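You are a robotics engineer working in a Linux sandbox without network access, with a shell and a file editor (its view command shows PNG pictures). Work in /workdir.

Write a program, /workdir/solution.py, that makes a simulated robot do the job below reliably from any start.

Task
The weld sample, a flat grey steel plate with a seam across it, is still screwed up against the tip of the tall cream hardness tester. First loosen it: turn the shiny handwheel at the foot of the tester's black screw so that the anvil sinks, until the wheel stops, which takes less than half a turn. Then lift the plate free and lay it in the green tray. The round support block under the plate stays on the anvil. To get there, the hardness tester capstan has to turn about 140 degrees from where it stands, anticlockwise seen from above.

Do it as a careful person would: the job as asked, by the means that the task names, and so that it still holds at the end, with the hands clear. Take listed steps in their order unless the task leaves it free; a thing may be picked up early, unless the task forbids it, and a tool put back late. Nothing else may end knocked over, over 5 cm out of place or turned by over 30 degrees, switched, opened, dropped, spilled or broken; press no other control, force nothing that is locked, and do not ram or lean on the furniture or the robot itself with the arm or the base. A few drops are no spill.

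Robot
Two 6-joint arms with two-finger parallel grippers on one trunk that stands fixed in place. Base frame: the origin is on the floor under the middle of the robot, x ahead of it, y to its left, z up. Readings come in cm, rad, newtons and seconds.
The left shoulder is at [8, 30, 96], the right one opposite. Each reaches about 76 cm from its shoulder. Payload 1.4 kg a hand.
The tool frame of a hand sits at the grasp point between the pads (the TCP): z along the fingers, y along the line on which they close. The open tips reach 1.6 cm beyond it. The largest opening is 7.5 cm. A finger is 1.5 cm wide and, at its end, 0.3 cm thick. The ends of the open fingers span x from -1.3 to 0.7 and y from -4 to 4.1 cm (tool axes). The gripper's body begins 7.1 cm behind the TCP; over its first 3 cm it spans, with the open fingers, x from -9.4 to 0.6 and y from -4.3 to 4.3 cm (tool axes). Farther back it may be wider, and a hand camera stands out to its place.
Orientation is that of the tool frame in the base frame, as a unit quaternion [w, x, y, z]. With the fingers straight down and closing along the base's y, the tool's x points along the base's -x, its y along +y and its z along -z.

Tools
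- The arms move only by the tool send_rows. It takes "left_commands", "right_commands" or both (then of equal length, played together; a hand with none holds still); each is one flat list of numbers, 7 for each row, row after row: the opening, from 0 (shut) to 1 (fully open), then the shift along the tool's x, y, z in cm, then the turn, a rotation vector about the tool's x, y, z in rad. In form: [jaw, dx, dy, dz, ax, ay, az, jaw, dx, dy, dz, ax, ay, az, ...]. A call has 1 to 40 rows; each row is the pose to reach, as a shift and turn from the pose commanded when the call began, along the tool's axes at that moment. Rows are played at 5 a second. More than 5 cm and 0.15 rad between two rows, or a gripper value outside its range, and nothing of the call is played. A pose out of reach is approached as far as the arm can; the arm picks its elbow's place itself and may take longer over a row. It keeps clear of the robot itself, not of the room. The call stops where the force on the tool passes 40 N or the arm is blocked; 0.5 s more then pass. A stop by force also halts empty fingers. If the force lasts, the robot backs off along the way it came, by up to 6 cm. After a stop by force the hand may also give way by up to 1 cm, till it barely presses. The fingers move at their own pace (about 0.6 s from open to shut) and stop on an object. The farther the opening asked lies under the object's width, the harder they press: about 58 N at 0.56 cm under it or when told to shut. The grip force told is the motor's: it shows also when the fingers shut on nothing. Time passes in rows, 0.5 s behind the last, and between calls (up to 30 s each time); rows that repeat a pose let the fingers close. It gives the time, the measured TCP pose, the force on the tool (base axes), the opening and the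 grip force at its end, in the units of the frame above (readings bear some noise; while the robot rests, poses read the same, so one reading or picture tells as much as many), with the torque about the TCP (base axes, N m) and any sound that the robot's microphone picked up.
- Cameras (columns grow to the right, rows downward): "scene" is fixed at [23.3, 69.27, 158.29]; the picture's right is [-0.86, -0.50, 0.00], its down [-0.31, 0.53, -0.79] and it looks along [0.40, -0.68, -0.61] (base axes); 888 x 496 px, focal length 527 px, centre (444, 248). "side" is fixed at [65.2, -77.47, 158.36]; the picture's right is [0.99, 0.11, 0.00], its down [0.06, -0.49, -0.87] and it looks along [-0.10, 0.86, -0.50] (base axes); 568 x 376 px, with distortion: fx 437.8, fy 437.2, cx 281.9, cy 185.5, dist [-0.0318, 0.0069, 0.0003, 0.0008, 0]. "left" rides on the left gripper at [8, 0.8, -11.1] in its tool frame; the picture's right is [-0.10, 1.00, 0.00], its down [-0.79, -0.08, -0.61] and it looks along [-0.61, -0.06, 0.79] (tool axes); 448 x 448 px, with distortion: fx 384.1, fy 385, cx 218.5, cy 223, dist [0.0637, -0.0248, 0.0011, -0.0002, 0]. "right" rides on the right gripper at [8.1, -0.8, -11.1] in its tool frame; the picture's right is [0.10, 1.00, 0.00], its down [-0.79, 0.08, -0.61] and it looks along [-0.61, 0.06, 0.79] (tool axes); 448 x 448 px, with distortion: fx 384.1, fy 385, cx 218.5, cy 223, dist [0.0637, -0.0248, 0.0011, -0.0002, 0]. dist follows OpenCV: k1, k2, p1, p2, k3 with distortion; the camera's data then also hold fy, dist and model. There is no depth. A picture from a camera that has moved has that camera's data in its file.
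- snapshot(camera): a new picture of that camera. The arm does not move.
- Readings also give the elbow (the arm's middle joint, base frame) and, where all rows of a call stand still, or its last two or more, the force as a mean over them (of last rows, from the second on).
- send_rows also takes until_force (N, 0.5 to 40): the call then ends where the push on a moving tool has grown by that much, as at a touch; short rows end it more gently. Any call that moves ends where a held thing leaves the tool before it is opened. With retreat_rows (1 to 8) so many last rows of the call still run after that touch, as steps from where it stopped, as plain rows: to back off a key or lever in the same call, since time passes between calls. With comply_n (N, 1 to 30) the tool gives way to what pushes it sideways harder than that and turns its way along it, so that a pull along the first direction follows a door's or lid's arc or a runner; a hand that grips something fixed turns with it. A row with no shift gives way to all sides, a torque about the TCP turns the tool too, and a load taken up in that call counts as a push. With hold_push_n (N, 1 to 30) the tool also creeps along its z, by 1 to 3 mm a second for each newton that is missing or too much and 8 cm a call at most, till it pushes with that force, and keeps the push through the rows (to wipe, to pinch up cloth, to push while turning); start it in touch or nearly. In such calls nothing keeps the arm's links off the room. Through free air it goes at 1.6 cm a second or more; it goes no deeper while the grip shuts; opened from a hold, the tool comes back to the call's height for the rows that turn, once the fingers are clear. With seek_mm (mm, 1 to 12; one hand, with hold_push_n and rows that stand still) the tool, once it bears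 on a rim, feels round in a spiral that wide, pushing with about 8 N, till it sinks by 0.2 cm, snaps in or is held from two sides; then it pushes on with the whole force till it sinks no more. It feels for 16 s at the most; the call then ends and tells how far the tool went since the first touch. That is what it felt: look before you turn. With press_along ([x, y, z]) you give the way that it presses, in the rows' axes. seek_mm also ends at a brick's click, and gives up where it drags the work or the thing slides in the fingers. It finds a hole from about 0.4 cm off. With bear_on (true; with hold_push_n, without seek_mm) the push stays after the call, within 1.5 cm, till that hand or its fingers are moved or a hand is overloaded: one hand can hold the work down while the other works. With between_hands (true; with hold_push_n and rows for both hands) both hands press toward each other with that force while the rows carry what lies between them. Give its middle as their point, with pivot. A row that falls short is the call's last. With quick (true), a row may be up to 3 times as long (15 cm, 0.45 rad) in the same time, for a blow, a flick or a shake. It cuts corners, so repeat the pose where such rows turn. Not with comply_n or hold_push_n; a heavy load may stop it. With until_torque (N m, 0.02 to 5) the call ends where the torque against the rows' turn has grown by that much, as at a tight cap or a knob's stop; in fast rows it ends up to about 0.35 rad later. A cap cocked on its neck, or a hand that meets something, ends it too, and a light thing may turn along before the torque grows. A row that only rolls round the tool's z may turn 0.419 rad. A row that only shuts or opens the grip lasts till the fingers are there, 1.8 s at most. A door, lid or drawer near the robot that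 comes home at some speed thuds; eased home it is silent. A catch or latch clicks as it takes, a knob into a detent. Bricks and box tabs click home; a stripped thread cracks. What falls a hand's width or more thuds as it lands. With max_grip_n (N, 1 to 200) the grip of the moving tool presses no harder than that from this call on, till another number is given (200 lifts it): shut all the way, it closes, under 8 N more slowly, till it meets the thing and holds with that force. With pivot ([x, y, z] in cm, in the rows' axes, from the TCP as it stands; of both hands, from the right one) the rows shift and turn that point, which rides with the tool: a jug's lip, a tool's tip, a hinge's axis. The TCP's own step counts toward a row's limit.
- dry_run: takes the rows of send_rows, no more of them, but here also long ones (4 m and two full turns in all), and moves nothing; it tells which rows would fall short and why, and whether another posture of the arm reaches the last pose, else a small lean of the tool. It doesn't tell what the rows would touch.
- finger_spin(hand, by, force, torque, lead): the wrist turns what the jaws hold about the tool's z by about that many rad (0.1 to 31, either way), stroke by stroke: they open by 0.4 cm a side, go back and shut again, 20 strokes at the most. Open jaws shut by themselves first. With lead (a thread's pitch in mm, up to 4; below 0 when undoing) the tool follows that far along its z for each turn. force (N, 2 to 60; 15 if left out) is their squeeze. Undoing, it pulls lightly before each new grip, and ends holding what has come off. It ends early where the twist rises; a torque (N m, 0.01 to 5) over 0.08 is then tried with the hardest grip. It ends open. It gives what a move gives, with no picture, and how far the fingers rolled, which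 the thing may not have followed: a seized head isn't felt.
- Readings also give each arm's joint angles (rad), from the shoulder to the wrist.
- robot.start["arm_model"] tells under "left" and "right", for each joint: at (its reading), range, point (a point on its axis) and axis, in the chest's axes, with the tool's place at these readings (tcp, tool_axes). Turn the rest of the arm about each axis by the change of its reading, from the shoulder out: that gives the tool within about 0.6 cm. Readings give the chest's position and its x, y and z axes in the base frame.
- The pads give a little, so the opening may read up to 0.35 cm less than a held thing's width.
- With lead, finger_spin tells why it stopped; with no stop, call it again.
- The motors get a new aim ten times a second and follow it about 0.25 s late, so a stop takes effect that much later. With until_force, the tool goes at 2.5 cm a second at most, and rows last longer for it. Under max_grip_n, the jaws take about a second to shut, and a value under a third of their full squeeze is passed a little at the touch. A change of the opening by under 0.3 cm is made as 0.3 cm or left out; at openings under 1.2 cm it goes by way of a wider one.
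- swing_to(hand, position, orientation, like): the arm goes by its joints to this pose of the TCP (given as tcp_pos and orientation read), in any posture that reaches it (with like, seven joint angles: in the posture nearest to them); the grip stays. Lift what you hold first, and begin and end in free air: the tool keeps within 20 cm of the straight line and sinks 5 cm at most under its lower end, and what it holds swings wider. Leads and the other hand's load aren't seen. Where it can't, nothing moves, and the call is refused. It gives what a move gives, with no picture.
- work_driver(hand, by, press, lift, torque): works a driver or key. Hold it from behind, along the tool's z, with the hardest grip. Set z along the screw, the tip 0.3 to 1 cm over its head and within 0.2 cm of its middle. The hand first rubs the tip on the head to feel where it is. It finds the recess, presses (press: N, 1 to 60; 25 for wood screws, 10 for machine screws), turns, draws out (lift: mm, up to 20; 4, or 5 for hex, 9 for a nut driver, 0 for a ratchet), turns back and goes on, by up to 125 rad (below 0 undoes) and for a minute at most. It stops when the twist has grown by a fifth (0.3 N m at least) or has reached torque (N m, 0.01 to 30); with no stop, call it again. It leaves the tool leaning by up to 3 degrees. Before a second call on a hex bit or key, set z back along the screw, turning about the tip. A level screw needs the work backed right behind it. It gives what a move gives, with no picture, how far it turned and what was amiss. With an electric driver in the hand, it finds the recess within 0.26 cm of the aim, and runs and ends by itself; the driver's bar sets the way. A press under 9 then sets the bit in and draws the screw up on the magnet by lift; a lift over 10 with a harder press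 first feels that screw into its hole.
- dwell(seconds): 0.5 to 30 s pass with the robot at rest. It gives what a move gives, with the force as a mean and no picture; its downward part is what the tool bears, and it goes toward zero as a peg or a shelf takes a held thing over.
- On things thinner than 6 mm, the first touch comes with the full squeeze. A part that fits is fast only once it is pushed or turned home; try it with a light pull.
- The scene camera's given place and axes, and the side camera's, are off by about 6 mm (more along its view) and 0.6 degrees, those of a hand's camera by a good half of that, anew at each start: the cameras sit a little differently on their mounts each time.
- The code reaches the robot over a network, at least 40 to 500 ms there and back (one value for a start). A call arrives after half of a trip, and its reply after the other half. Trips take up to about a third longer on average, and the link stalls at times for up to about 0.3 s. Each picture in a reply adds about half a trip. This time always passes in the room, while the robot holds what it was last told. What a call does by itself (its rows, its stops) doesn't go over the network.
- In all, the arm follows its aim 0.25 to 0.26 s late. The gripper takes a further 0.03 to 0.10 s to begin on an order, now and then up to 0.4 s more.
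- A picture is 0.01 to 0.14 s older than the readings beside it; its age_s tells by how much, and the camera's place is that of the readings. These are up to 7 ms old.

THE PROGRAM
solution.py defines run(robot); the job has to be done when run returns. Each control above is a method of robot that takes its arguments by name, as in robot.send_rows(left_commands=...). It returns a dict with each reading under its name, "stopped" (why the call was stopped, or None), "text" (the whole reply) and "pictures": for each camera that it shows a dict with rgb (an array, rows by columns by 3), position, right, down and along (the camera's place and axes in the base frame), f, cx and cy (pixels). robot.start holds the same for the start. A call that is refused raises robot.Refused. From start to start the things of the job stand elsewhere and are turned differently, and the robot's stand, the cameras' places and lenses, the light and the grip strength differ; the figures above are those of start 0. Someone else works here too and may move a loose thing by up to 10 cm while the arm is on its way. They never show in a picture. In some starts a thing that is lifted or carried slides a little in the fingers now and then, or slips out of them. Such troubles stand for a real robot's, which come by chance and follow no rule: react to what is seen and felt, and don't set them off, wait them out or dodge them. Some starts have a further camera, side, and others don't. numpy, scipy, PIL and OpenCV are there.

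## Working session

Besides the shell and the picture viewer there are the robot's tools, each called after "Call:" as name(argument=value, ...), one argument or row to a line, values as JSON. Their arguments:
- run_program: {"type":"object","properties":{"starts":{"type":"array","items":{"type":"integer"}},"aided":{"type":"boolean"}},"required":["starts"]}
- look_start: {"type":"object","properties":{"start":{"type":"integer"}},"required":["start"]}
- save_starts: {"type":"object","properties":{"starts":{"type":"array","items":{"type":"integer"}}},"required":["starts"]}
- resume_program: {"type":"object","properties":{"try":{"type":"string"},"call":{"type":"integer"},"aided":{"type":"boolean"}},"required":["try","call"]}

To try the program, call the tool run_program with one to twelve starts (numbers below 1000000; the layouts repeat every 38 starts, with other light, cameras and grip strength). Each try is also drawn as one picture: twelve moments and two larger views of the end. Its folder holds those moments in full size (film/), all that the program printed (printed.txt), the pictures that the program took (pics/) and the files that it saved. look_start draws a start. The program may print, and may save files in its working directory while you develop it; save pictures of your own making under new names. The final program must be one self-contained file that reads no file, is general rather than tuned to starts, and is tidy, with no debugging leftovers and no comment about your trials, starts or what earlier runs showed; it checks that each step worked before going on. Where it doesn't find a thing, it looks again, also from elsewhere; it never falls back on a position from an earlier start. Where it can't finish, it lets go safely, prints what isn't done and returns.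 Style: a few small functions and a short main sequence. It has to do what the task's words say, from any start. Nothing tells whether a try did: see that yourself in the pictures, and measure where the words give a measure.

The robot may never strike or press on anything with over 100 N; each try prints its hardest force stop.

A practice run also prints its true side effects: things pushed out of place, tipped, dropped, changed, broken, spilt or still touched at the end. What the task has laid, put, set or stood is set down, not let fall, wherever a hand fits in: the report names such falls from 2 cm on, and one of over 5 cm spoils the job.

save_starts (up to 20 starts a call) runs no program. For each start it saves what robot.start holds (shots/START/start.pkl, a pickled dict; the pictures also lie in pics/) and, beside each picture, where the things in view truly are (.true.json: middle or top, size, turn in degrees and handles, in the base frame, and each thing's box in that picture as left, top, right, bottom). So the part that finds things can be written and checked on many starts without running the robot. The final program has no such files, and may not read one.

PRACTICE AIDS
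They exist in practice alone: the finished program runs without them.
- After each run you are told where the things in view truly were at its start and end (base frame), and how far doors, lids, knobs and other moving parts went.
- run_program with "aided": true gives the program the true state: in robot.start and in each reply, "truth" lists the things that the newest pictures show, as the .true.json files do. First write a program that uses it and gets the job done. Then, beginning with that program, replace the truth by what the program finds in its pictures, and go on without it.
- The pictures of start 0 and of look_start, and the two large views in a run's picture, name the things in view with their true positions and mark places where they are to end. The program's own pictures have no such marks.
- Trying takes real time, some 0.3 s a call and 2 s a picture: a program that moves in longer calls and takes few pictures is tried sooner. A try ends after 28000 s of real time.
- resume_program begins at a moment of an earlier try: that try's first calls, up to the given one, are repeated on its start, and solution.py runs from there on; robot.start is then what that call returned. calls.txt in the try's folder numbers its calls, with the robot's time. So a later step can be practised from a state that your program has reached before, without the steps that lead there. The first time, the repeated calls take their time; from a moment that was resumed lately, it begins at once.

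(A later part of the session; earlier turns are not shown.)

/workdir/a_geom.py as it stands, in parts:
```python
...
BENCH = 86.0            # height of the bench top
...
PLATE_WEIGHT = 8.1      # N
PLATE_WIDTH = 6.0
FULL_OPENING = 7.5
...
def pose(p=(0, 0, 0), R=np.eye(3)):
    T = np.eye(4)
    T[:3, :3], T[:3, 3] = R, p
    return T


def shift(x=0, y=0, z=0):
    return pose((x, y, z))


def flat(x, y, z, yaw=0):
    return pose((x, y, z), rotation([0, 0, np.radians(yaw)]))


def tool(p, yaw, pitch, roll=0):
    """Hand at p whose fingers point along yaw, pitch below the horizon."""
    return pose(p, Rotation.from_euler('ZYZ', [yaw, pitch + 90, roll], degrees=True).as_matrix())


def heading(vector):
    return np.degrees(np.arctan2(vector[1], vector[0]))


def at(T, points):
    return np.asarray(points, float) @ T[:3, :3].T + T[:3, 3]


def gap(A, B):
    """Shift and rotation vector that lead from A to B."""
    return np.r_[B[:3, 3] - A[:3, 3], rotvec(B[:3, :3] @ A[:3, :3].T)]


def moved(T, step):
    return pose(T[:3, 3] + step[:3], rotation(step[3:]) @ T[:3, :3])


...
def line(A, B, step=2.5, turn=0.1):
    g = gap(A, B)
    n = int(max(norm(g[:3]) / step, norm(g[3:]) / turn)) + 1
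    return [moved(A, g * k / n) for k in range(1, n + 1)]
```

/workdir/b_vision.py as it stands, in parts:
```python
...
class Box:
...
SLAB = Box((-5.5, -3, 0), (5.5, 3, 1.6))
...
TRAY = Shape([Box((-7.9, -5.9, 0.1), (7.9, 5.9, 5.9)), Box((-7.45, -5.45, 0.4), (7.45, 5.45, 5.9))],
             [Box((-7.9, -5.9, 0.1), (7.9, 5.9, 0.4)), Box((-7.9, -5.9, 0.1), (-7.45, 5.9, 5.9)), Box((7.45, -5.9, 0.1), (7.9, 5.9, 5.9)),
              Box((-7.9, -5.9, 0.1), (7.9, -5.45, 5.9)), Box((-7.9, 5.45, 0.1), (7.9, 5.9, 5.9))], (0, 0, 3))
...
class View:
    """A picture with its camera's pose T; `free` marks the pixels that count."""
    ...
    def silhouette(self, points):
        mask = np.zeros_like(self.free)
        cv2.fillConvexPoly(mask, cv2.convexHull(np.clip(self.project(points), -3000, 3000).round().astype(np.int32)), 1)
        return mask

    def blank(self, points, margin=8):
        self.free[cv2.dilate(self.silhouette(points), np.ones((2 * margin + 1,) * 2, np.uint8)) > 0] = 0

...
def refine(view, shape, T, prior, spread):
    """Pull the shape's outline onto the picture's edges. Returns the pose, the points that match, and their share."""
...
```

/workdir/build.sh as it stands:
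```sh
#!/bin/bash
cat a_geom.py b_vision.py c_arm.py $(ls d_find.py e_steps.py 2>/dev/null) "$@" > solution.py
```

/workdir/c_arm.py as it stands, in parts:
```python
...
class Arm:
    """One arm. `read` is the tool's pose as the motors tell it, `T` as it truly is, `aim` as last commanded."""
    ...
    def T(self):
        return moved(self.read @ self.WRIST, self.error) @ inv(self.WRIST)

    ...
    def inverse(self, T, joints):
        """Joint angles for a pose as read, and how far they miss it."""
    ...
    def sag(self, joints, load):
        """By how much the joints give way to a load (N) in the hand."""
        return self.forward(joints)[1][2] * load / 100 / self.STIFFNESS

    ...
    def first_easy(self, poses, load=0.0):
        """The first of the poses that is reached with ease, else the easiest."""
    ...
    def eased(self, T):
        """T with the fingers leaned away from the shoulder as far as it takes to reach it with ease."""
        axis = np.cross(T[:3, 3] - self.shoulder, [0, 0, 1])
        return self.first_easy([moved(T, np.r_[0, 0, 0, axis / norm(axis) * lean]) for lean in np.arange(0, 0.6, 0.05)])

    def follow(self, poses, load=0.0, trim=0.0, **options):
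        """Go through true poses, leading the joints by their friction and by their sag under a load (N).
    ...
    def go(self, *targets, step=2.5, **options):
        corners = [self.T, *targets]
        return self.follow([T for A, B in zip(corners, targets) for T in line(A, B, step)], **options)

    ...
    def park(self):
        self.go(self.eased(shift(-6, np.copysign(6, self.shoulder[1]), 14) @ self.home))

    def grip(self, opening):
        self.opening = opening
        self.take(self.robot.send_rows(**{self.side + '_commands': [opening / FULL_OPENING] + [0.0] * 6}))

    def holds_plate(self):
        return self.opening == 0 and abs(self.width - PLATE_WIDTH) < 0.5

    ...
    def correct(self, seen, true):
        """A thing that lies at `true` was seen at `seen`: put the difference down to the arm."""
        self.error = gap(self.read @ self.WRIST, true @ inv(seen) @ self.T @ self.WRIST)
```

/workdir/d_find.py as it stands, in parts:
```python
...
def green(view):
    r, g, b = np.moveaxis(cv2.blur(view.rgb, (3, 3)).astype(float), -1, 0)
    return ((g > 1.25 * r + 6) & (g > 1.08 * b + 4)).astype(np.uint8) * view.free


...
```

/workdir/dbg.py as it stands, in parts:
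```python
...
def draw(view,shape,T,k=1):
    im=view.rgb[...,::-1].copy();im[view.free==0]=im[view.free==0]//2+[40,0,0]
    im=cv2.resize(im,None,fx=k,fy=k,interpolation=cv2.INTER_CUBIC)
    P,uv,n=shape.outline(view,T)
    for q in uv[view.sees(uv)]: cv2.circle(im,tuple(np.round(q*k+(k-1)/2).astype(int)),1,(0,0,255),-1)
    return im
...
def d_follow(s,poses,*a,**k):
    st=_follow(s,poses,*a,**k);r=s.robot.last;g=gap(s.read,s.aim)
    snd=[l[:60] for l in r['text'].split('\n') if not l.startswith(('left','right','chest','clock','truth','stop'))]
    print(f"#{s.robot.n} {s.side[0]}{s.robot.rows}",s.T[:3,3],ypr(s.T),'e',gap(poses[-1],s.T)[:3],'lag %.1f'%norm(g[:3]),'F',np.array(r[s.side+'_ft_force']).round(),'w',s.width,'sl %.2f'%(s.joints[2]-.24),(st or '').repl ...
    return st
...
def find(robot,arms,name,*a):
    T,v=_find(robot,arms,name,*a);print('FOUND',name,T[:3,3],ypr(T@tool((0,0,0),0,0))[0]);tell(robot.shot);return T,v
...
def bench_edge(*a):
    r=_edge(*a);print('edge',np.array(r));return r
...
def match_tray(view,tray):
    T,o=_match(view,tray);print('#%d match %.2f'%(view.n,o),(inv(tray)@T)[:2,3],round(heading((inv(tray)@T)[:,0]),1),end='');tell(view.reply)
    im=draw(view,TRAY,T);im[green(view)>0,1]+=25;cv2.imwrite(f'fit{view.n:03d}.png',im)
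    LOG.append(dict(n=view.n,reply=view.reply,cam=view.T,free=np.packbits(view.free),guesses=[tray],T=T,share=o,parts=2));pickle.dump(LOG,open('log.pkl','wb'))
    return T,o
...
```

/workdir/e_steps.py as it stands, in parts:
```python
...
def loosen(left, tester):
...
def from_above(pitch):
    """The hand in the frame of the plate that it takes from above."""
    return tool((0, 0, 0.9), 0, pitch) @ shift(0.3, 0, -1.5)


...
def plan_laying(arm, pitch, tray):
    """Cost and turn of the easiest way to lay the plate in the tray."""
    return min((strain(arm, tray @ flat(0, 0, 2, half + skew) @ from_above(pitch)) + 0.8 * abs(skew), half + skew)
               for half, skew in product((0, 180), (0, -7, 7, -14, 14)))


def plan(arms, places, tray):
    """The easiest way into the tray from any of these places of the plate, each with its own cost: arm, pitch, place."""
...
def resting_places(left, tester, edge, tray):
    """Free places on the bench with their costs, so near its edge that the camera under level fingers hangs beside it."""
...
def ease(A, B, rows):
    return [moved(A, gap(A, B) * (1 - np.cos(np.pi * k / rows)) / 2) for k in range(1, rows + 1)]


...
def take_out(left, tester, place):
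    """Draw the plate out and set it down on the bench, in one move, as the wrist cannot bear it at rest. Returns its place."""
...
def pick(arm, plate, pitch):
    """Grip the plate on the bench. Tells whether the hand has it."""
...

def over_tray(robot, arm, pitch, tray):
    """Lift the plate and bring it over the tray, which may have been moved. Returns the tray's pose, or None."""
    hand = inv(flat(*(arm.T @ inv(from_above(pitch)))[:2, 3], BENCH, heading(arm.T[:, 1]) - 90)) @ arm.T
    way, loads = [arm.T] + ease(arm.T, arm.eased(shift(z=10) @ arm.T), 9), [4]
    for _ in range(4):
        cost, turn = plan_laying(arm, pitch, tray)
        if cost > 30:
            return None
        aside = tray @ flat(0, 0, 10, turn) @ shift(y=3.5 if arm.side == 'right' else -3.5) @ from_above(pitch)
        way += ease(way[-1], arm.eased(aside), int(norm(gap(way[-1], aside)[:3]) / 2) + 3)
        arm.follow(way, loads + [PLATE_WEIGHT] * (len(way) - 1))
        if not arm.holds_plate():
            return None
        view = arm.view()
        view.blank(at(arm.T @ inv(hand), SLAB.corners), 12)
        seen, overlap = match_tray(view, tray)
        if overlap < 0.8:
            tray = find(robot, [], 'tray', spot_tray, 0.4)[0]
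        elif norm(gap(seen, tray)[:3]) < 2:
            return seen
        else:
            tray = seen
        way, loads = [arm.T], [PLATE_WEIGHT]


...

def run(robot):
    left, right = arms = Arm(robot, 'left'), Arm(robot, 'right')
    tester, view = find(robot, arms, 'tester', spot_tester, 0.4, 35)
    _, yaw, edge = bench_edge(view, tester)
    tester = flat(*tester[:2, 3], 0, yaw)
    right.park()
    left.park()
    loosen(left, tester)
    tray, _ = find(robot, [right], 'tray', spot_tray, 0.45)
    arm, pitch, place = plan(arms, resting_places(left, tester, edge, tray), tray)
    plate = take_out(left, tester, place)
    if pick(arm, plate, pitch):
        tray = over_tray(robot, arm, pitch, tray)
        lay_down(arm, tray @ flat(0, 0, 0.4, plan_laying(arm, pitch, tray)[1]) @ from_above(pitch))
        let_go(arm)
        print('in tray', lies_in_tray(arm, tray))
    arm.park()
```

```bash
cd /workdir && python3 - <<'E'
s=open('e_steps.py').read()
i=s.index("def over_tray(")
s=s[:i]+'''def sight_tray(robot, arm, held, tray):
    """Look past the held plate at the tray, which may have been moved. Returns its pose and whether the hand is set on it."""
    view = arm.view()
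    view.blank(at(held, SLAB.corners), 15)
    seen, overlap = match_tray(view, tray)
    if overlap < 0.75:
        return find(robot, [], 'tray', spot_tray, 0.35)[0], False
    if norm(gap(seen, tray)[:3]) > 3:
        return seen, False
    arm.correct(refine(view, TRAY, seen, pose(seen[:3, 3], tray[:3, :3]), [2, 2, 1, 0.05, 0.05, 0.05])[0], tray)
    return tray, True


def lower(arm, down):
    """Bring the plate over its place and down till it rests, in one move. Tells whether it came all the way down."""
    above = arm.eased(shift(z=8.5) @ down)
    way = ease(arm.T, above, int(norm(gap(arm.T, above)[:3]) / 1.5) + 3) + [above] + line(above, shift(z=-0.7) @ arm.eased(down), 0.7)
    arm.follow(way + way[-1:] * 3, [PLATE_WEIGHT] * len(way) + [5, 2, 0])
    return arm.holds_plate() and arm.T[2, 3] < down[2, 3] + 2.5


def carry_to_tray(robot, arm, pitch, plate, tray):
    """Lift the gripped plate and lower it into the tray. Tells whether it rests there."""
    held = inv(arm.T) @ plate
    hand = shift(np.clip((from_above(pitch) @ held)[0, 3], -1.5, 1.5) * -1) @ from_above(pitch)
    for _ in range(5):
        cost, turn = plan_laying(arm, pitch, tray)
        if cost > 30:
            return False
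        goal = tray @ flat(0, 0, 0.4, turn)
        behind, rise = arm.eased(goal @ shift(-11, 0, 9) @ hand), BENCH + 12 - arm.T[2, 3]
        way = [arm.T] + (ease(arm.T, arm.eased(shift(z=rise) @ arm.T), 9) if rise > 2 else [])
        way += ease(way[-1], behind, int(norm(gap(way[-1], behind)[:3]) / 2) + 3)
        arm.follow(way, [4 if rise > 2 else PLATE_WEIGHT] + [PLATE_WEIGHT] * (len(way) - 1))
        if arm.holds_plate():
            tray, sighted = sight_tray(robot, arm, arm.T @ held, tray)
            if sighted and lower(arm, goal @ hand):
                return True
        if not arm.holds_plate():
            break
    return False


def let_go(arm):
    """Open the hand and lift it straight off. The fingers fill the tray's width, so they give back a little first."""
    arm.grip(6.7)
    arm.grip(max(arm.width - 0.32 * (arm.width > 6.5) - 0.1 * (arm.width <= 6.5), PLATE_WIDTH + 0.05))
    arm.go(arm.eased(shift(z=10) @ arm.T), step=1)
    arm.grip(FULL_OPENING)


def lies_in_tray(arm, tray):
    facing = flat(*tray[:3, 3], heading(tray[:3, 3] - arm.shoulder))
    arm.go(arm.first_easy([facing @ tool((-back, 0, 15), 0, 68) for back in range(9, 20, 2)]))
    view = arm.view()
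    tray, overlap = match_tray(view, tray)
    middle = view.silhouette(at(tray, Box((-3, -0.5, 1.9), (3, 0.5, 2)).corners)) & view.free
    return overlap > 0.5 and 2 * np.count_nonzero(middle & green(view)) < np.count_nonzero(middle)


def move_plate(robot, arms, tester, edge):
    tray, _ = find(robot, arms[1:], 'tray', spot_tray, 0.45)
    arm, pitch, place = plan(arms, resting_places(arms[0], tester, edge, tray), tray)
    plate = take_out(arms[0], tester, place)
    if pick(arm, plate, pitch):
        print('carried', carry_to_tray(robot, arm, pitch, plate, tray))
        let_go(arm)
        print('in tray', lies_in_tray(arm, tray))
    arm.park()


def run(robot):
    left, right = arms = Arm(robot, 'left'), Arm(robot, 'right')
    tester, view = find(robot, arms, 'tester', spot_tester, 0.4, 35)
    _, yaw, edge = bench_edge(view, tester)
    tester = flat(*tester[:2, 3], 0, yaw)
    right.park()
    left.park()
    loosen(left, tester)
    move_plate(robot, arms, tester, edge)
'''
s=s.replace("arm.grip(max(arm.width - 0.32 * (arm.width > 6.5) - 0.1 * (arm.width <= 6.5), PLATE_WIDTH + 0.05))","arm.grip(np.clip(arm.width - 0.1, PLATE_WIDTH + 0.05, 6.35))")
open('e_steps.py','w').write(s)
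d=open('dbg.py').read()
d=d.replace("def run(robot):\n    robot=Spy","""_sight=sight_tray
def sight_tray(robot,arm,held,tray):
    A=arm.T;r=_sight(robot,arm,held,tray);g=gap(A,arm.T);print('sight',r[1],g[:3],np.degrees(g[3:]))
    v=View(robot.shot['pictures'][arm.side]) if arm.side in robot.shot['pictures'] else None
    if v: v.T=arm.T@arm.mount;cv2.imwrite(f'sight{robot.n:03d}.png',draw(v,TRAY,r[0]))
    return r
def run(robot):
    robot=Spy""")
d=d.replace("""    print(f"#{s.robot.n} {s.side[0]}""","""    if s.holds_plate():
        dq=s.inverse(s.aim,s.joints)[0]-s.inverse(s.read,s.joints)[0];u=s.sag(s.joints,1);snd+=['load %.1f'%(dq@u/(u@u))]
    if len(poses)==1 and not st and not snd: return st
    print(f"#{s.robot.n} {s.side[0]}""")
open('dbg.py','w').write(d)
E
grep -n "hand = shift" e_steps.py; ./build.sh dbg.py && python3 -c "import solution" && echo ok
```

```text
203:    hand = shift(np.clip((from_above(pitch) @ held)[0, 3], -1.5, 1.5) * -1) @ from_above(pitch)
ok
```

Call:
run_program(
  starts=[0,43,48,51],
  aided=true,
)

```text
start 0: the program ran to its end; ended at 127 s after 74 calls; force stops 1, the hardest at 40 N; side effects: none; picture: runs/014_start0/film.png
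truly, at the start (base frame, cm): hardness tester capstan middle [79.1, 20.1, 100.2], turned to 140.4 degrees (shut 0.0, open 1260.0); weld sample middle [77.0, 20.0, 119.2], turned -180.0 degrees; tested tray inside top [59.8, -6.0, 86.4], turned -23.0 degrees; spring plunger middle [65.8, -33.0, 87.8], turned -90.0 degrees; yellow plunger pin middle [65.8, -33.0, 90.4], slid to -0.0 (shut 0.0, open 1.8); spring plunger middle [65.8, -26.0, 87.8], turned -90.0 degrees; red plunger pin middle [65.8, -26.0, 90.4], slid to -0.0 (shut 0.0, open 1.8); spring plunger middle [65.8, -19.0, 87.8], turned -90.0 degrees; blue plunger pin middle [65.8, -19.0, 90.4], slid to -0.0 (shut 0.0, open 1.8); tested tray middle [59.8, -6.0, 89.0], turned -23.0 degrees; rubber test block middle [61.2, -57.0, 87.2], turned -90.0 degrees; rubber test block middle [61.2, -64.5, 87.2], turned -90.0 degrees; hardness tester anvil middle [79.2, 20.0, 108.3], slid to 0.39 (shut 0.0, open 3.5)
truly, at the end (base frame, cm): hardness tester capstan middle [79.2, 19.9, 100.2], turned to -0.0 degrees (shut 0.0, open 1260.0); weld sample middle [60.2, -5.1, 87.2], turned 154.0 degrees; tested tray inside top [60.0, -5.2, 86.4], turned -26.0 degrees; yellow plunger pin middle [65.8, -33.0, 90.4], slid to -0.0 (shut 0.0, open 1.8); spring plunger middle [65.8, -33.0, 87.8], turned -90.0 degrees; red plunger pin middle [65.8, -26.0, 90.4], slid to -0.0 (shut 0.0, open 1.8); spring plunger middle [65.8, -26.0, 87.8], turned -90.0 degrees; rubber test block middle [61.2, -57.0, 87.2], turned -90.0 degrees; blue plunger pin middle [65.8, -19.0, 90.4], slid to -0.0 (shut 0.0, open 1.8); spring plunger middle [65.8, -19.0, 87.8], turned -90.0 degrees; rubber test block middle [61.2, -64.5, 87.2], turned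 -90.0 degrees; tested tray middle [60.0, -5.2, 89.0], turned -26.0 degrees
truly, parts that move: hardness tester capstan turns from 0 (shut) to 1260 (open) degrees: 140.4 at the start, -0 to 140.4 on the way, -0 at the end; yellow plunger pin slides from 0 (shut) to 18 (open) mm: -0 at the start, -0 to -0 on the way, -0 at the end; red plunger pin slides from 0 (shut) to 18 (open) mm: -0 at the start, -0 to -0 on the way, -0 at the end; blue plunger pin slides from 0 (shut) to 18 (open) mm: -0 at the start, -0 to -0 on the way, -0 at the end; hardness tester anvil slides from 0 (shut) to 35 (open) mm: 3.9 at the start, -0 to 3.9 on the way, -0 at the end; hardness tester indenter slides from 0 (shut) to 6 (open) mm: -0 at the start, -0 to -0 on the way, -0 at the end; hardness tester power button slides from 0 (shut) to 3 (open) mm: -0 at the start, -0 to -0 on the way, -0 at the end; hardness tester start button slides from 0 (shut) to 3 (open) mm: -0 at the start, -0 to -0 on the way, -0 at the end

start 43: the program ran to its end; ended at 147 s after 70 calls; force stops 0; side effects: none; picture: runs/014_start43/film.png
truly, at the start (base frame, cm): hardness tester capstan middle [79.1, 20.1, 100.2], turned to 140.4 degrees (shut 0.0, open 1260.0); weld sample middle [77.0, 20.0, 119.2], turned -180.0 degrees; tested tray inside top [56.1, -13.7, 86.4], turned 90.0 degrees; spring plunger middle [61.2, -28.9, 87.8], turned -90.0 degrees; blue plunger pin middle [61.2, -28.9, 90.4], slid to -0.0 (shut 0.0, open 1.8); spring plunger middle [61.2, -35.9, 87.8], turned -90.0 degrees; red plunger pin middle [61.2, -35.9, 90.4], slid to -0.0 (shut 0.0, open 1.8); tested tray middle [56.1, -13.7, 89.0], turned 90.0 degrees; spring plunger middle [61.2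, -42.9, 87.8], turned -90.0 degrees; yellow plunger pin middle [61.2, -42.9, 90.4], slid to -0.0 (shut 0.0, open 1.8); hardness test block middle [69.7, -9.9, 87.5], turned -90.0 degrees; hardness test block middle [78.2, -9.9, 87.5], turned -90.0 degrees
truly, at the end (base frame, cm): hardness tester capstan middle [79.2, 19.9, 100.2], turned to -0.0 degrees (shut 0.0, open 1260.0); weld sample middle [56.3, -15.5, 87.2], turned -97.0 degrees; tested tray inside top [56.1, -14.4, 86.4], turned 86.0 degrees; red plunger pin middle [61.2, -35.9, 90.4], slid to -0.0 (shut 0.0, open 1.8); blue plunger pin middle [61.2, -28.9, 90.4], slid to -0.0 (shut 0.0, open 1.8); yellow plunger pin middle [61.2, -42.9, 90.4], slid to -0.0 (shut 0.0, open 1.8); spring plunger middle [61.2, -35.9, 87.8], turned -90.0 degrees; spring plunger middle [61.2, -28.9, 87.8], turned -90.0 degrees; spring plunger middle [61.2, -42.9, 87.8], turned -90.0 degrees; tested tray middle [56.1, -14.4, 89.0], turned 86.0 degrees
truly, parts that move: hardness tester capstan turns from 0 (shut) to 1260 (open) degrees: 140.4 at the start, -0 to 140.4 on the way, -0 at the end; blue plunger pin slides from 0 (shut) to 18 (open) mm: -0 at the start, -0 to -0 on the way, -0 at the end; red plunger pin slides from 0 (shut) to 18 (open) mm: -0 at the start, -0 to -0 on the way, -0 at the end; yellow plunger pin slides from 0 (shut) to 18 (open) mm: -0 at the start, -0 to -0 on the way, -0 at the end; hardness tester anvil slides from 0 (shut) to 35 (open) mm: 3.9 at the start, -0 to 3.9 on the way, -0 at the end; hardness tester indenter slides from 0 (shut) to 6 (open) mm: -0 at the start, -0 to -0 on the way, -0 at the end; hardness tester power button slides from 0 (shut) to 3 (open) mm: -0 at the start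, -0 to -0 on the way, -0 at the end; hardness tester start button slides from 0 (shut) to 3 (open) mm: -0 at the start, -0 to -0 on the way, -0 at the end

start 48: the program ran to its end; ended at 157 s after 85 calls; force stops 0; side effects: plunger blue was pushed out of place; picture: runs/014_start48/film.png
truly, at the start (base frame, cm): hardness tester capstan middle [74.1, 20.1, 100.2], turned to 140.4 degrees (shut 0.0, open 1260.0); weld sample middle [72.0, 20.0, 119.2], turned -180.0 degrees; tested tray inside top [53.6, -15.9, 86.4], turned 87.0 degrees; spring plunger middle [56.2, -27.6, 87.8], turned -90.0 degrees; blue plunger pin middle [56.2, -27.6, 90.4], slid to -0.0 (shut 0.0, open 1.8); spring plunger middle [56.2, -34.6, 87.8], turned -90.0 degrees; red plunger pin middle [56.2, -34.6, 90.4], slid to -0.0 (shut 0.0, open 1.8); spring plunger middle [56.2, -41.6, 87.8], turned -90.0 degrees; tested tray middle [53.6, -15.9, 89.0], turned 87.0 degrees; yellow plunger pin middle [56.2, -41.6, 90.4], slid to -0.0 (shut 0.0, open 1.8); hardness test block middle [64.7, -8.6, 87.5], turned -90.0 degrees; hardness test block middle [73.2, -8.6, 87.5], turned -90.0 degrees; hardness tester anvil middle [74.2, 20.0, 108.3], slid to 0.39 (shut 0.0, open 3.5); spring tester power button middle [78.4, -27.8, 107.5], slid to -0.0 (shut 0.0, open 0.3); spring tester zero button middle [78.4, -32.0, 107.8], slid to -0.0 (shut 0.0, open 0.3)
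truly, at the end (base frame, cm): hardness tester capstan middle [74.2, 19.9, 100.2], turned to -0.0 degrees (shut 0.0, open 1260.0); weld sample middle [59.4, -28.2, 86.8], turned -112.0 degrees; tested tray inside top [53.8, -12.5, 86.4], turned 100.0 degrees; red plunger pin middle [55.4, -38.1, 90.4], slid to -0.0 (shut 0.0, open 1.8); spring plunger middle [55.4, -38.1, 87.8], turned -88.0 degrees; yellow plunger pin middle [56.2, -42.4, 90.4], slid to -0.0 (shut 0.0, open 1.8); spring plunger middle [56.2, -42.4, 87.8], turned -93.0 degrees; tested tray middle [53.8, -12.5, 89.0], turned 100.0 degrees; rubber test block middle [56.2, -57.0, 87.2], turned -90.0 degrees; blue plunger pin middle [68.2, -28.6, 90.4], slid to -0.0 (shut 0.0, open 1.8); spring plunger middle [68.2, -28.6, 87.8], turned -93.0 degrees; rubber test block middle [56.2, -64.5, 87.2], turned -90.0 degrees; hardness test block middle [64.7, -8.6, 87.5], turned -90.0 degrees; hardness tester anvil middle [74.2, 20.0, 107.9], slid to -0.0 (shut 0.0, open 3.5)
truly, parts that move: hardness tester capstan turns from 0 (shut) to 1260 (open) degrees: 140.4 at the start, -0 to 140.4 on the way, -0 at the end; blue plunger pin slides from 0 (shut) to 18 (open) mm: -0 at the start, -0 to -0 on the way, -0 at the end; red plunger pin slides from 0 (shut) to 18 (open) mm: -0 at the start, -0 to -0 on the way, -0 at the end; yellow plunger pin slides from 0 (shut) to 18 (open) mm: -0 at the start, -0 to -0 on the way, -0 at the end; hardness tester anvil slides from 0 (shut) to 35 (open) mm: 3.9 at the start, -0 to 3.9 on the way, -0 at the end; spring tester power button slides from 0 (shut) to 3 (open) mm: -0 at the start, -0 to -0 on the way, -0 at the end; spring tester zero button slides from 0 (shut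) to 3 (open) mm: -0 at the start, -0 to -0 on the way, -0 at the end; hardness tester power button slides from 0 (shut) to 3 (open) mm: -0 at the start, -0 to -0 on the way, -0 at the end

start 51: the program crashed; ended at 46 s after 31 calls; force stops 3, the hardest at 44 N; side effects: none; picture: runs/014_start51/film.png
truly, at the start (base frame, cm): hardness tester capstan middle [79.1, 25.1, 100.2], turned to 140.4 degrees (shut 0.0, open 1260.0); weld sample middle [77.0, 25.0, 119.2], turned -180.0 degrees; tested tray inside top [61.9, -20.6, 86.4], turned 179.0 degrees; spring plunger middle [61.2, -30.4, 87.8], turned -90.0 degrees; blue plunger pin middle [61.2, -30.4, 90.4], slid to -0.0 (shut 0.0, open 1.8); spring plunger middle [61.2, -37.4, 87.8], turned -90.0 degrees; red plunger pin middle [61.2, -37.4, 90.4], slid to -0.0 (shut 0.0, open 1.8); tested tray middle [61.9, -20.6, 89.0], turned 179.0 degrees; spring plunger middle [61.2, -44.4, 87.8], turned -90.0 degrees; yellow plunger pin middle [61.2, -44.4, 90.4], slid to -0.0 (shut 0.0, open 1.8); rubber test block middle [61.2, -52.0, 87.2], turned -90.0 degrees; hardness test block middle [69.7, -11.4, 87.5], turned -90.0 degrees; hardness test block middle [78.2, -11.4, 87.5], turned -90.0 degrees; rubber test block middle [61.2, -67.0, 87.2], turned -90.0 degrees; hardness tester anvil middle [79.2, 25.0, 108.3], slid to 0.39 (shut 0.0, open 3.5)
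truly, at the end (base frame, cm): hardness tester capstan middle [79.1, 25.0, 100.2], turned to 99.9 degrees (shut 0.0, open 1260.0); weld sample middle [77.0, 25.0, 119.1], turned -180.0 degrees; tested tray inside top [61.9, -20.6, 86.4], turned 179.0 degrees; hardness test block middle [79.2, 25.0, 116.8], turned -180.0 degrees; hardness tester anvil middle [79.2, 25.0, 108.2], slid to 0.28 (shut 0.0, open 3.5); hardness tester indenter middle [79.2, 25.0, 122.4], slid to -0.0 (shut 0.0, open 0.6); hardness tester start button middle [69.6, 21.5, 135.2], slid to -0.0 (shut 0.0, open 0.3); hardness tester power button middle [69.6, 30.0, 134.7], slid to -0.0 (shut 0.0, open 0.3); red plunger pin middle [61.2, -37.4, 90.4], slid to -0.0 (shut 0.0, open 1.8); blue plunger pin middle [61.2, -30.4, 90.4], slid to -0.0 (shut 0.0, open 1.8); yellow plunger pin middle [61.2, -44.4, 90.4], slid to -0.0 (shut 0.0, open 1.8); spring plunger middle [61.2, -37.4, 87.8], turned -90.0 degrees; spring plunger middle [61.2, -30.4, 87.8], turned -90.0 degrees; spring plunger middle [61.2, -44.4, 87.8], turned -90.0 degrees; rubber test block middle [61.2, -52.0, 87.2], turned -90.0 degrees; tested tray middle [61.9, -20.6, 89.0], turned 179.0 degrees
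truly, parts that move: hardness tester capstan turns from 0 (shut) to 1260 (open) degrees: 140.4 at the start, 68 to 140.4 on the way, 99.9 at the end; blue plunger pin slides from 0 (shut) to 18 (open) mm: -0 at the start, -0 to -0 on the way, -0 at the end; red plunger pin slides from 0 (shut) to 18 (open) mm: -0 at the start, -0 to -0 on the way, -0 at the end; yellow plunger pin slides from 0 (shut) to 18 (open) mm: -0 at the start, -0 to -0 on the way, -0 at the end; hardness tester anvil slides from 0 (shut) to 35 (open) mm: 3.9 at the start, 1.9 to 3.9 on the way, 2.8 at the end; hardness tester indenter slides from 0 (shut) to 6 (open) mm: -0 at the start, -0 to -0 on the way, -0 at the end; hardness tester power button slides from 0 (shut) to 3 (open) mm: -0 at the start, -0 to -0 on the way, -0 at the end; hardness tester start button slides from 0 (shut) to 3 (open) mm: -0 at the start, -0 to -0 on the way, -0 at the end
                                                                                                                                                                                                                                                                                                                                                                                                                                                                                                                                                                                                                                                                                                                                                                                                                                                                                                                                                                                                                                                                                                                                                                                                                                                                                                                                                                                                                                                                                                             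                                                                                                                                                                                                                                                                                                                                                             
Traceback (most recent call last):
  File "solution.py", line 890, in run
    try: _run(robot)
         ~~~~^^^^^^^
  File "solution.py", line 812, in run
    loosen(left, tester)
    ~~~~~~^^^^^^^^^^^^^^
  File "solution.py", line 625, in loosen
    angle = read_wheel(left, tester, SINK, (-33, -8, 12))
  File "solution.py", line 578, in read_wheel
    raise Unfinished('the handwheel and its peg were not found')
<run_path>.Unfinished: the handwheel and its peg were not found
```

```bash
cd /workdir; cat > show.sh <<'E'
#!/bin/bash
sed -e 's/stopped in row/STOP/' -e 's/([a-z]* hand): //' -e 's/(the readings.*//' -e 's/plate \[7[27].0, [0-9]*.0, 11[89].[0-9]\] -\?180.0 0//' -e 's/peg 270.0 pl/pl/' -e 's/  */ /g' -e 's/\[ /[/g' -e 's/\. / /g' -e 's/\.\]/]/g' runs/$1/printed.txt | cut -c1-${2:-150}
E
./show.sh 014_start51 | head -50; echo; ./show.sh 014_start48 | sed -n '/FOUND tray/,$p'
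```

```text
FOUND tester [78.7 24.2 -0 ] -1.0
 truth peg 129.6 tray [61.9, -20.6] 179.0
edge [0.6 -1 27.8]
#2 r7 [34.1 -36.2 102.9] [-11 84 -11] e [0.1 -0.3 0.1] lag 0.6 F [-2 1 -4] w 7.5 sl 1.22 
#3 l7 [33.8 36.1 103.5] [18 84 19] e [0 0.2 0.4] lag 0.3 F [2 0 1] w 7.5 sl 1.21 
#4 l10 [55.1 27.6 113 ] [-9 37 -0] e [0.1 -0.3 0 ] lag 0.4 F [2 -0 1] w 7.5 sl 0.90 
#5 fit 0.57 [0.5 0.3 1.9] [-2.1 -2.7 -0.6]
peg 130 0.89 truth peg 129.6 tray [61.9, -20.6] 179.0
#6 l10 [67 32.4 107.8] [-26 0 -35] e [0 0.1 -0 ] lag 0.3 F [-9 -4 0] w 7.5 sl 1.23 
#7 fit 0.50 [-0.4 -0.2 -0.6] [2.4 0.7 0.7]
#8 l6 [75.1 28.3 106 ] [-26 -0 -35] e [-0 -0.1 0.2] lag 0.7 F [-8 -1 -1] w 7.5 sl 0.79 
#9 l25 [69.9 17.3 105.2] [-25 1 -34] e [0.2 0.1 -0.6] lag 1.1 F [6 0 0] w 7.5 sl 1.25 
#10 l5 [62.5 22.6 107 ] [-25 1 -34] e [-0.1 0.4 -0.4] lag 0.7 F [8 0 -0] w 7.5 sl 1.61 
#11 l9 [59 37.9 110 ] [-33 30 1] e [0.2 0.3 -0 ] lag 0.4 F [4 0 3] w 7.5 sl 0.68 
#12 fit 0.50 [-0.2 0.3 0.5] [-1.4 -0.4 -0.7]
peg 198 0.97 truth peg 202.0 tray [61.9, -20.6] 179.0
#13 l9 [62.6 26.1 107.9] [-19 2 -35] e [-0.1 0 0.2] lag 1.1 F [1 0 3] w 7.5 sl 1.61 
#14 fit 0.48 [0.2 -1.2 -0.4] [-0 1.4 0.4]
#15 grip 1.3 1.26 0.1 
#16 l3 [67.4 24.5 103.7] [-19 1 -35] e [0 0 0.1] lag 0.4 F [-4 0 0] w 1.26 sl 1.46 
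#18 l14 [75.7 18.6 103.7] [-6 2 -35] e [-0 -0.2 0.3] lag 0.7 F [-9 1 -0] w 1.26 sl 0.98 
#19 l6 [78.2 18.8 103.7] [-5 2 -35] e [-0 0.1 0.2] lag 0.8 F [-13 1 -2] w 1.26 sl 0.78 
 truth peg 202.0 
#22 grip 2.6 2.56 0.1 
#23 l5 [77.5 18.2 103.9] [-6 1 -35] e [8.4 -0.8 -3.2] lag 0.0 F [-0 -0 -0] w 2.56 sl 0.83 STOP 2 (left): the force on the tool passed its limit at 40 
#24 grip 7.5 7.48 0.0 
#25 l12 [75.7 18.5 105.1] [-16 -2 -29] e [16.9 -19.1 -4.9] lag 0.0 F [-6 -0 -3] w 7.5 sl 0.94 STOP 3 (left): the force on the tool passed its limit at
#26 fit 0.79 [1.2 0.8 1.5] [-1.2 0.2 0 ]
peg 291 0.02 truth peg 172.0 
#27 l10 [74 17.9 105.3] [-18 -3 -25] e [19 -10 -7.7] lag 0.0 F [-3 -0 1] w 7.5 sl 0.94 STOP 2 (left): the force on the tool passed its limit at 42 N (
#28 fit 0.62 [0.4 0.1 0 ] [0.4 0.7 0 ]
peg 268 0.01 truth peg 170.1 tray [61.9, -20.6] 179.0
#29 l9 [55.6 19.4 111.1] [12 37 1] e [0.5 -0.1 -0.9] lag 0.8 F [-9 3 -7] w 7.5 sl 0.55 
#30 fit 0.54 [0.1 -0 -1 ] [-1 -0.1 0.7]
peg 166 0.45 truth peg 170.1 tray [61.9, -20.6] 179.0
 truth peg 170.1 tray [61.9, -20.6] 179.0
 
Traceback (most recent call last):
 File "solution.py", line 890, in run
 try: _run(robot)
 ~~~~^^^^^^^
 File "solution.py", line 812, in run
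 loosen(left, tester)
 ~~~~~~^^^^^^^^^^^^^^
 File "solution.py", line 625, in loosen
 angle = read_wheel(left, tester, SINK, (-33, -8, 12))

FOUND tray [54.3 -16 86 ] -92.0
 truth peg 270.0 tray [53.6, -15.9] 87.0
PLAN right 55 [51.9 6 ] 15
#28 l10 [59.1 19.9 118.5] [1 -12 0] e [-0.2 -0.1 -0.4] lag 0.8 F [-2 1 -1] w 7.47 sl 1.57 
#29 fit 0.70 [-0.4 0.9 -0.7] [1 0.9 0.2]
#30 l2 [63.5 20.5 118.8] [1 -12 0] e [-0.3 0.5 -0.1] lag 0.7 F [-5 1 -2] w 7.47 sl 1.40 
#32 fit 0.62 [0.4 -0 0.2] [0 -1.5 -0.3]
#37 l8 [71.3 20.3 119 ] [1 -12 -0] e [-0.1 0.3 0.1] lag 0.6 F [-0 -1 -0] w 7.47 sl 0.95 
#39 grip 0 5.97 58.9 
#41 l2 [51.4 5.4 87.9] [16 0 -2] e [0.3 -0.4 1.5] lag 1.6 F [-2 3 5] w 5.97 sl 1.77 load -1.4
 truth plate [52.2, 5.5, 88.0] -164.0 11 tray [53.6, -15.9] 87.0
#43 grip 7.5 7.47 0.0 
#44 l7 [44.1 5.7 100.1] [16 3 0] e [-0.1 -0.1 -0.3] lag 0.5 F [4 -4 -1] w 7.47 sl 1.95 
#45 l15 [33.2 35.8 102.6] [15 88 14] e [-0.4 -0.1 0.1] lag 0.6 F [-5 -2 -4] w 7.47 sl 1.21 
#46 r17 [43.5 3.1 102.9] [16 55 0] e [-0 -0 -0.5] lag 0.4 F [-3 -2 -2] w 7.5 sl 0.66 
#47 r4 [46.5 3.5 94.5] [16 56 0] e [0.2 -0.4 -0.8] lag 0.2 F [0 1 2] w 7.5 sl 0.88 
#50 fit 0.87 [0.6 -0.3 -0 ] [-0.1 -0.8 -2.7]
#51 r3 [50 4.7 90.1] [16 55 1] e [0.5 -0.2 -0.3] lag 0.2 F [2 2 1] w 7.5 sl 0.77 
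#55 fit 0.85 [-0.1 0.1 -0 ] [-0.1 -0.3 0.1]
#60 r6 [51.3 5.1 88.1] [16 55 0] e [0 -0.3 0.9] lag 1.2 F [-9 -6 2] w 7.5 sl 0.72 
#61 grip 0 5.97 58.9 
#62 r29 [54 -28.4 97.3] [78 55 -11] e [0.2 -0.5 -0 ] lag 3.4 F [-4 1 -8] w 5.97 sl 0.56 load 8.7
#63 match 0.57 [0.3 -2.5] 8.4 truth plate [54.9, -27.2, 96.4] -95.0 8 tray [53.6, -15.9] 87.0
FOUND tray [54.3 -15.9 86 ] -92.0
 truth plate [54.9, -27.2, 96.4] -95.0 8 tray [53.6, -15.9] 87.0
sight False [-0.2 0 0 ] [0.1 -0.1 -0.1]
#65 r4 [54 -28.1 97.3] [80 55 -10] e [0.1 -0.2 -0 ] lag 3.6 F [-3 0 -8] w 5.97 sl 0.54 load 8.9
#66 match 0.57 [0.2 -2.6] 10.5 truth plate [54.9, -27.1, 96.4] -94.0 8 tray [53.6, -15.9] 87.0
FOUND tray [54.3 -15.9 86 ] -92.0
 truth plate [54.9, -27.1, 96.4] -94.0 8 tray [53.6, -15.9] 87.0
sight False [-0.2 0 -0 ] [0.1 -0 -0.1]
#68 r4 [54.1 -28.2 97.3] [79 55 -10] e [0.3 -0.3 -0.1] lag 3.6 F [-8 2 -10] w 5.97 sl 0.54 load 8.8
#69 match 0.54 [0.5 -2.6] 10.5 truth plate [55.0, -27.1, 96.4] -95.0 8 tray [53.6, -15.9] 87.0
FOUND tray [54.3 -15.9 86 ] 88.0
 truth plate [55.0, -27.1, 96.4] -95.0 8 tray [53.6, -15.9] 87.0
sight False [-0.2 0 0 ] [0.1 -0.1 -0.2]
#71 r4 [53.9 -28 96.6] [80 55 -9] e [0.1 -0.2 -0.7] lag 4.4 F [6 -1 -6] w 5.97 sl 0.57 load 10.1
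#72 match 0.38 [0.2 1.8] 12.6 truth plate [54.8, -27.1, 95.7] -95.0 7 tray [53.6, -15.9] 87.0
FOUND tray [54.3 -15.9 86 ] -92.0
 truth plate [54.8, -27.0, 95.7] -95.0 7 tray [53.6, -15.9] 87.0
sight False [-0.2 0.1 0 ] [0.1 -0 -0.2]
#74 r4 [54.2 -28.1 97.4] [79 54 -11] e [0.3 -0.3 0.1] lag 3.4 F [-11 2 -12] w 5.97 sl 0.53 load 8.2
#75 match 0.56 [0.3 -2.9] 11.4 truth plate [55.1, -27.0, 96.6] -94.0 9 tray [53.6, -15.9] 87.0
FOUND tray [54.3 -15.9 86 ] 88.0
 truth plate [55.1, -27.0, 96.6] -94.0 9 tray [53.6, -15.9] 87.0
sight False [-0.2 0 0 ] [0.1 -0 -0.1]
carried False
 truth plate [55.1, -27.0, 96.6] -94.0 9 tray [53.6, -15.9] 87.0
#78 grip 6.7 6.69 0.1 
#79 grip 6.35 6.39 0.1 
#80 r11 [55.3 -27.7 108.1] [59 44 -38] e [0.3 -0.3 -1.1] lag 1.5 F [-5 1 -5] w 6.39 sl 0.59 
#81 grip 7.5 7.47 0.0 
#82 r14 [46.1 -18.5 100.4] [16 68 -0] e [0.4 0.1 -0.5] lag 0.5 F [-8 -3 -6] w 7.47 sl 1.04 
#83 match 0.95 [-2.8 -0.7] 13.5 truth plate [59.4, -28.2, 86.8] -112.0 0 tray [53.8, -12.5] 100.0
in tray False
#84 r9 [33.6 -36.5 101.9] [-41 88 -41] e [-0.2 -0.2 -0.6] lag 0.7 F [3 0 0] w 7.47 sl 1.25 
 truth plate [59.4, -28.2, 86.8] -112.0 0 tray [53.8, -12.5] 100.0
 
```

View /workdir/runs/014_start51/film.png

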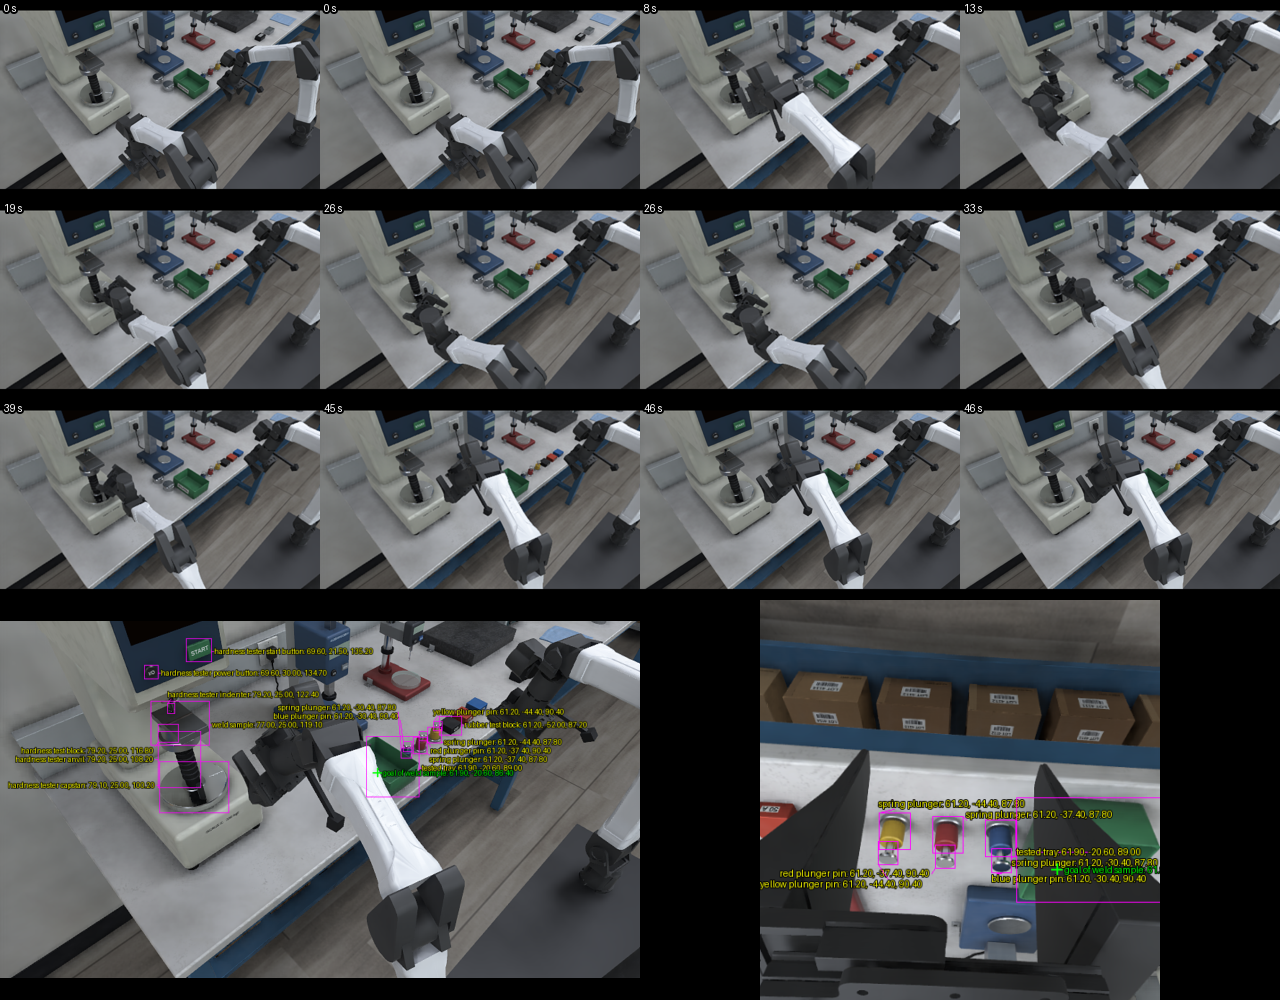

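View /workdir/runs/014_start48/film.png

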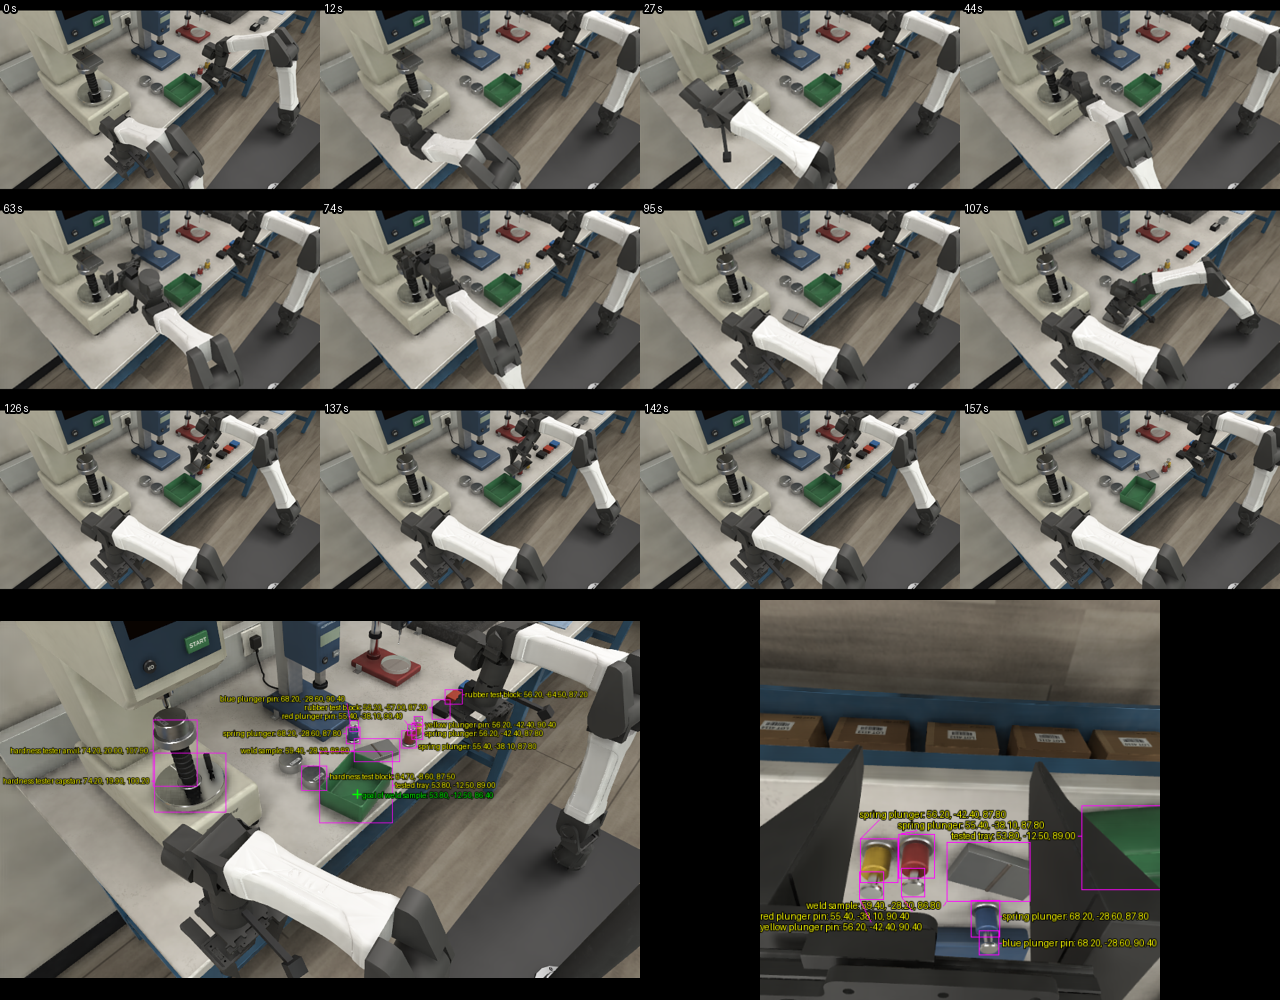

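```bash
cd /workdir && ls runs/014_start51/pics | tr '\n' ' '; python3 - <<'E'
import cv2,numpy as np,glob
fs=['014_start51/fit012','014_start51/fit014',glob.glob('runs/014_start51/pics/*left.png')[0],'014_start48/fit063','014_start48/fit072']
ims=[cv2.imread(f'runs/{f}.png') for f in fs[:2]]
ims.append(cv2.imread([f for f in sorted(glob.glob('runs/014_start51/pics/*left.png')) if '021' in f][0]))
ims+=[cv2.imread('runs/014_start48/fit063.png')]+[cv2.imread(sorted(glob.glob(f'runs/014_start{s}/sight*.png'))[0]) for s in (0,43)]
cv2.imwrite('m.png',np.vstack([np.hstack(ims[:3]),np.hstack(ims[3:])]))
E
```

```text
000_left.json 000_left.png 000_right.json 000_right.png 000_scene.json 000_scene.png 000_side.json 000_side.png 001_scene.json 001_scene.png 006_left.json 006_left.png 008_left.json 008_left.png 015_left.json 015_left.png 018_left.json 018_left.png 026_left.json 026_left.png 032_left.json 032_left.png 034_left.json 034_left.png 037_left.json 037_left.png 038_scene.json 038_scene.png Traceback (most recent call last):
  File "<stdin>", line 4, in <module>
IndexError: list index out of range
```

```bash
cd /workdir && python3 - <<'E'
import cv2,numpy as np,glob
fs=['014_start51/fit012','014_start51/fit014','014_start51/pics/026_left','014_start48/fit063']
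ims=[cv2.imread(f'runs/{f}.png') for f in fs]
ims+=[cv2.imread(sorted(glob.glob(f'runs/014_start{s}/sight*.png'))[0]) for s in (0,43)]
cv2.imwrite('m.png',np.vstack([np.hstack(ims[:3]),np.hstack(ims[3:])]))
E
./show.sh 014_start0 | sed -n '/grip 0/,$p' | tail -14; ./show.sh 014_start43 | tail -14
```

```text
sight True [-1.2 0.6 0 ] [1.7 -1.2 0 ]
#65 l28 [61.2 -6.3 88.6] [-24 42 -0] e [1.3 -0.5 1.1] lag 2.1 F [4 -4 2] w 5.98 sl 0.48 load -1.4
carried True
 truth plate [61.6, -6.5, 87.2] 153.0 0 tray [60.1, -5.7] -25.0
#67 grip 6.7 6.1 0.1 
#68 grip 6.05 6.0 10.6 
#69 l11 [60 -4.8 91.2] [-22 43 2] e [-1.3 1.4 -7.3] lag 8.6 F [-8 5 -11] w 6.0 sl 0.57 
#70 grip 7.5 7.5 0.0 
#71 l8 [46.4 3.8 100.5] [-32 66 2] e [0.4 -0 -0.5] lag 1.1 F [10 -8 4] w 7.5 sl 0.69 
#72 match 0.83 [-0.8 2.8] 2.4 truth plate [60.2, -5.1, 87.2] 154.0 0 tray [60.0, -5.2] -26.0
in tray True
#73 l14 [33.9 36.1 102.5] [12 84 12] e [0.1 -0.2 -0.8] lag 1.3 F [4 0 1] w 7.5 sl 1.29 
 truth plate [60.2, -5.1, 87.2] 154.0 0 tray [60.0, -5.2] -26.0
 
sight True [0.5 0.1 0.1] [0.7 -0.4 -0.1]
#61 r28 [56.3 -15.6 87.9] [89 45 -1] e [0.3 -0.1 0.5] lag 1.6 F [3 0 5] w 5.98 sl 0.65 load -1.6
carried True
 truth plate [56.4, -13.8, 87.3] -91.0 2 tray [56.1, -13.7] 90.0
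#63 grip 6.7 6.15 0.1 
#64 grip 6.050000000000001 6.01 9.9 
#65 r11 [55.5 -16.9 93.7] [86 46 -4] e [-0.8 -1.3 -4.2] lag 5.4 F [-12 0 -13] w 6.0 sl 0.61 
#66 grip 7.5 7.5 0.0 
#67 r14 [47.5 -17.7 100.7] [17 68 -0] e [0.2 -0.2 -0.3] lag 0.5 F [-11 -4 -4] w 7.5 sl 0.89 
#68 match 0.77 [0.9 0.8] -4.5 truth plate [56.3, -15.5, 87.2] -97.0 0 tray [56.1, -14.4] 86.0
in tray True
#69 r10 [33.6 -36.4 102.1] [-31 88 -31] e [-0.1 -0.4 -0.3] lag 0.6 F [1 -0 -0] w 7.5 sl 1.25 
 truth plate [56.3, -15.5, 87.2] -97.0 0 tray [56.1, -14.4] 86.0
 
```

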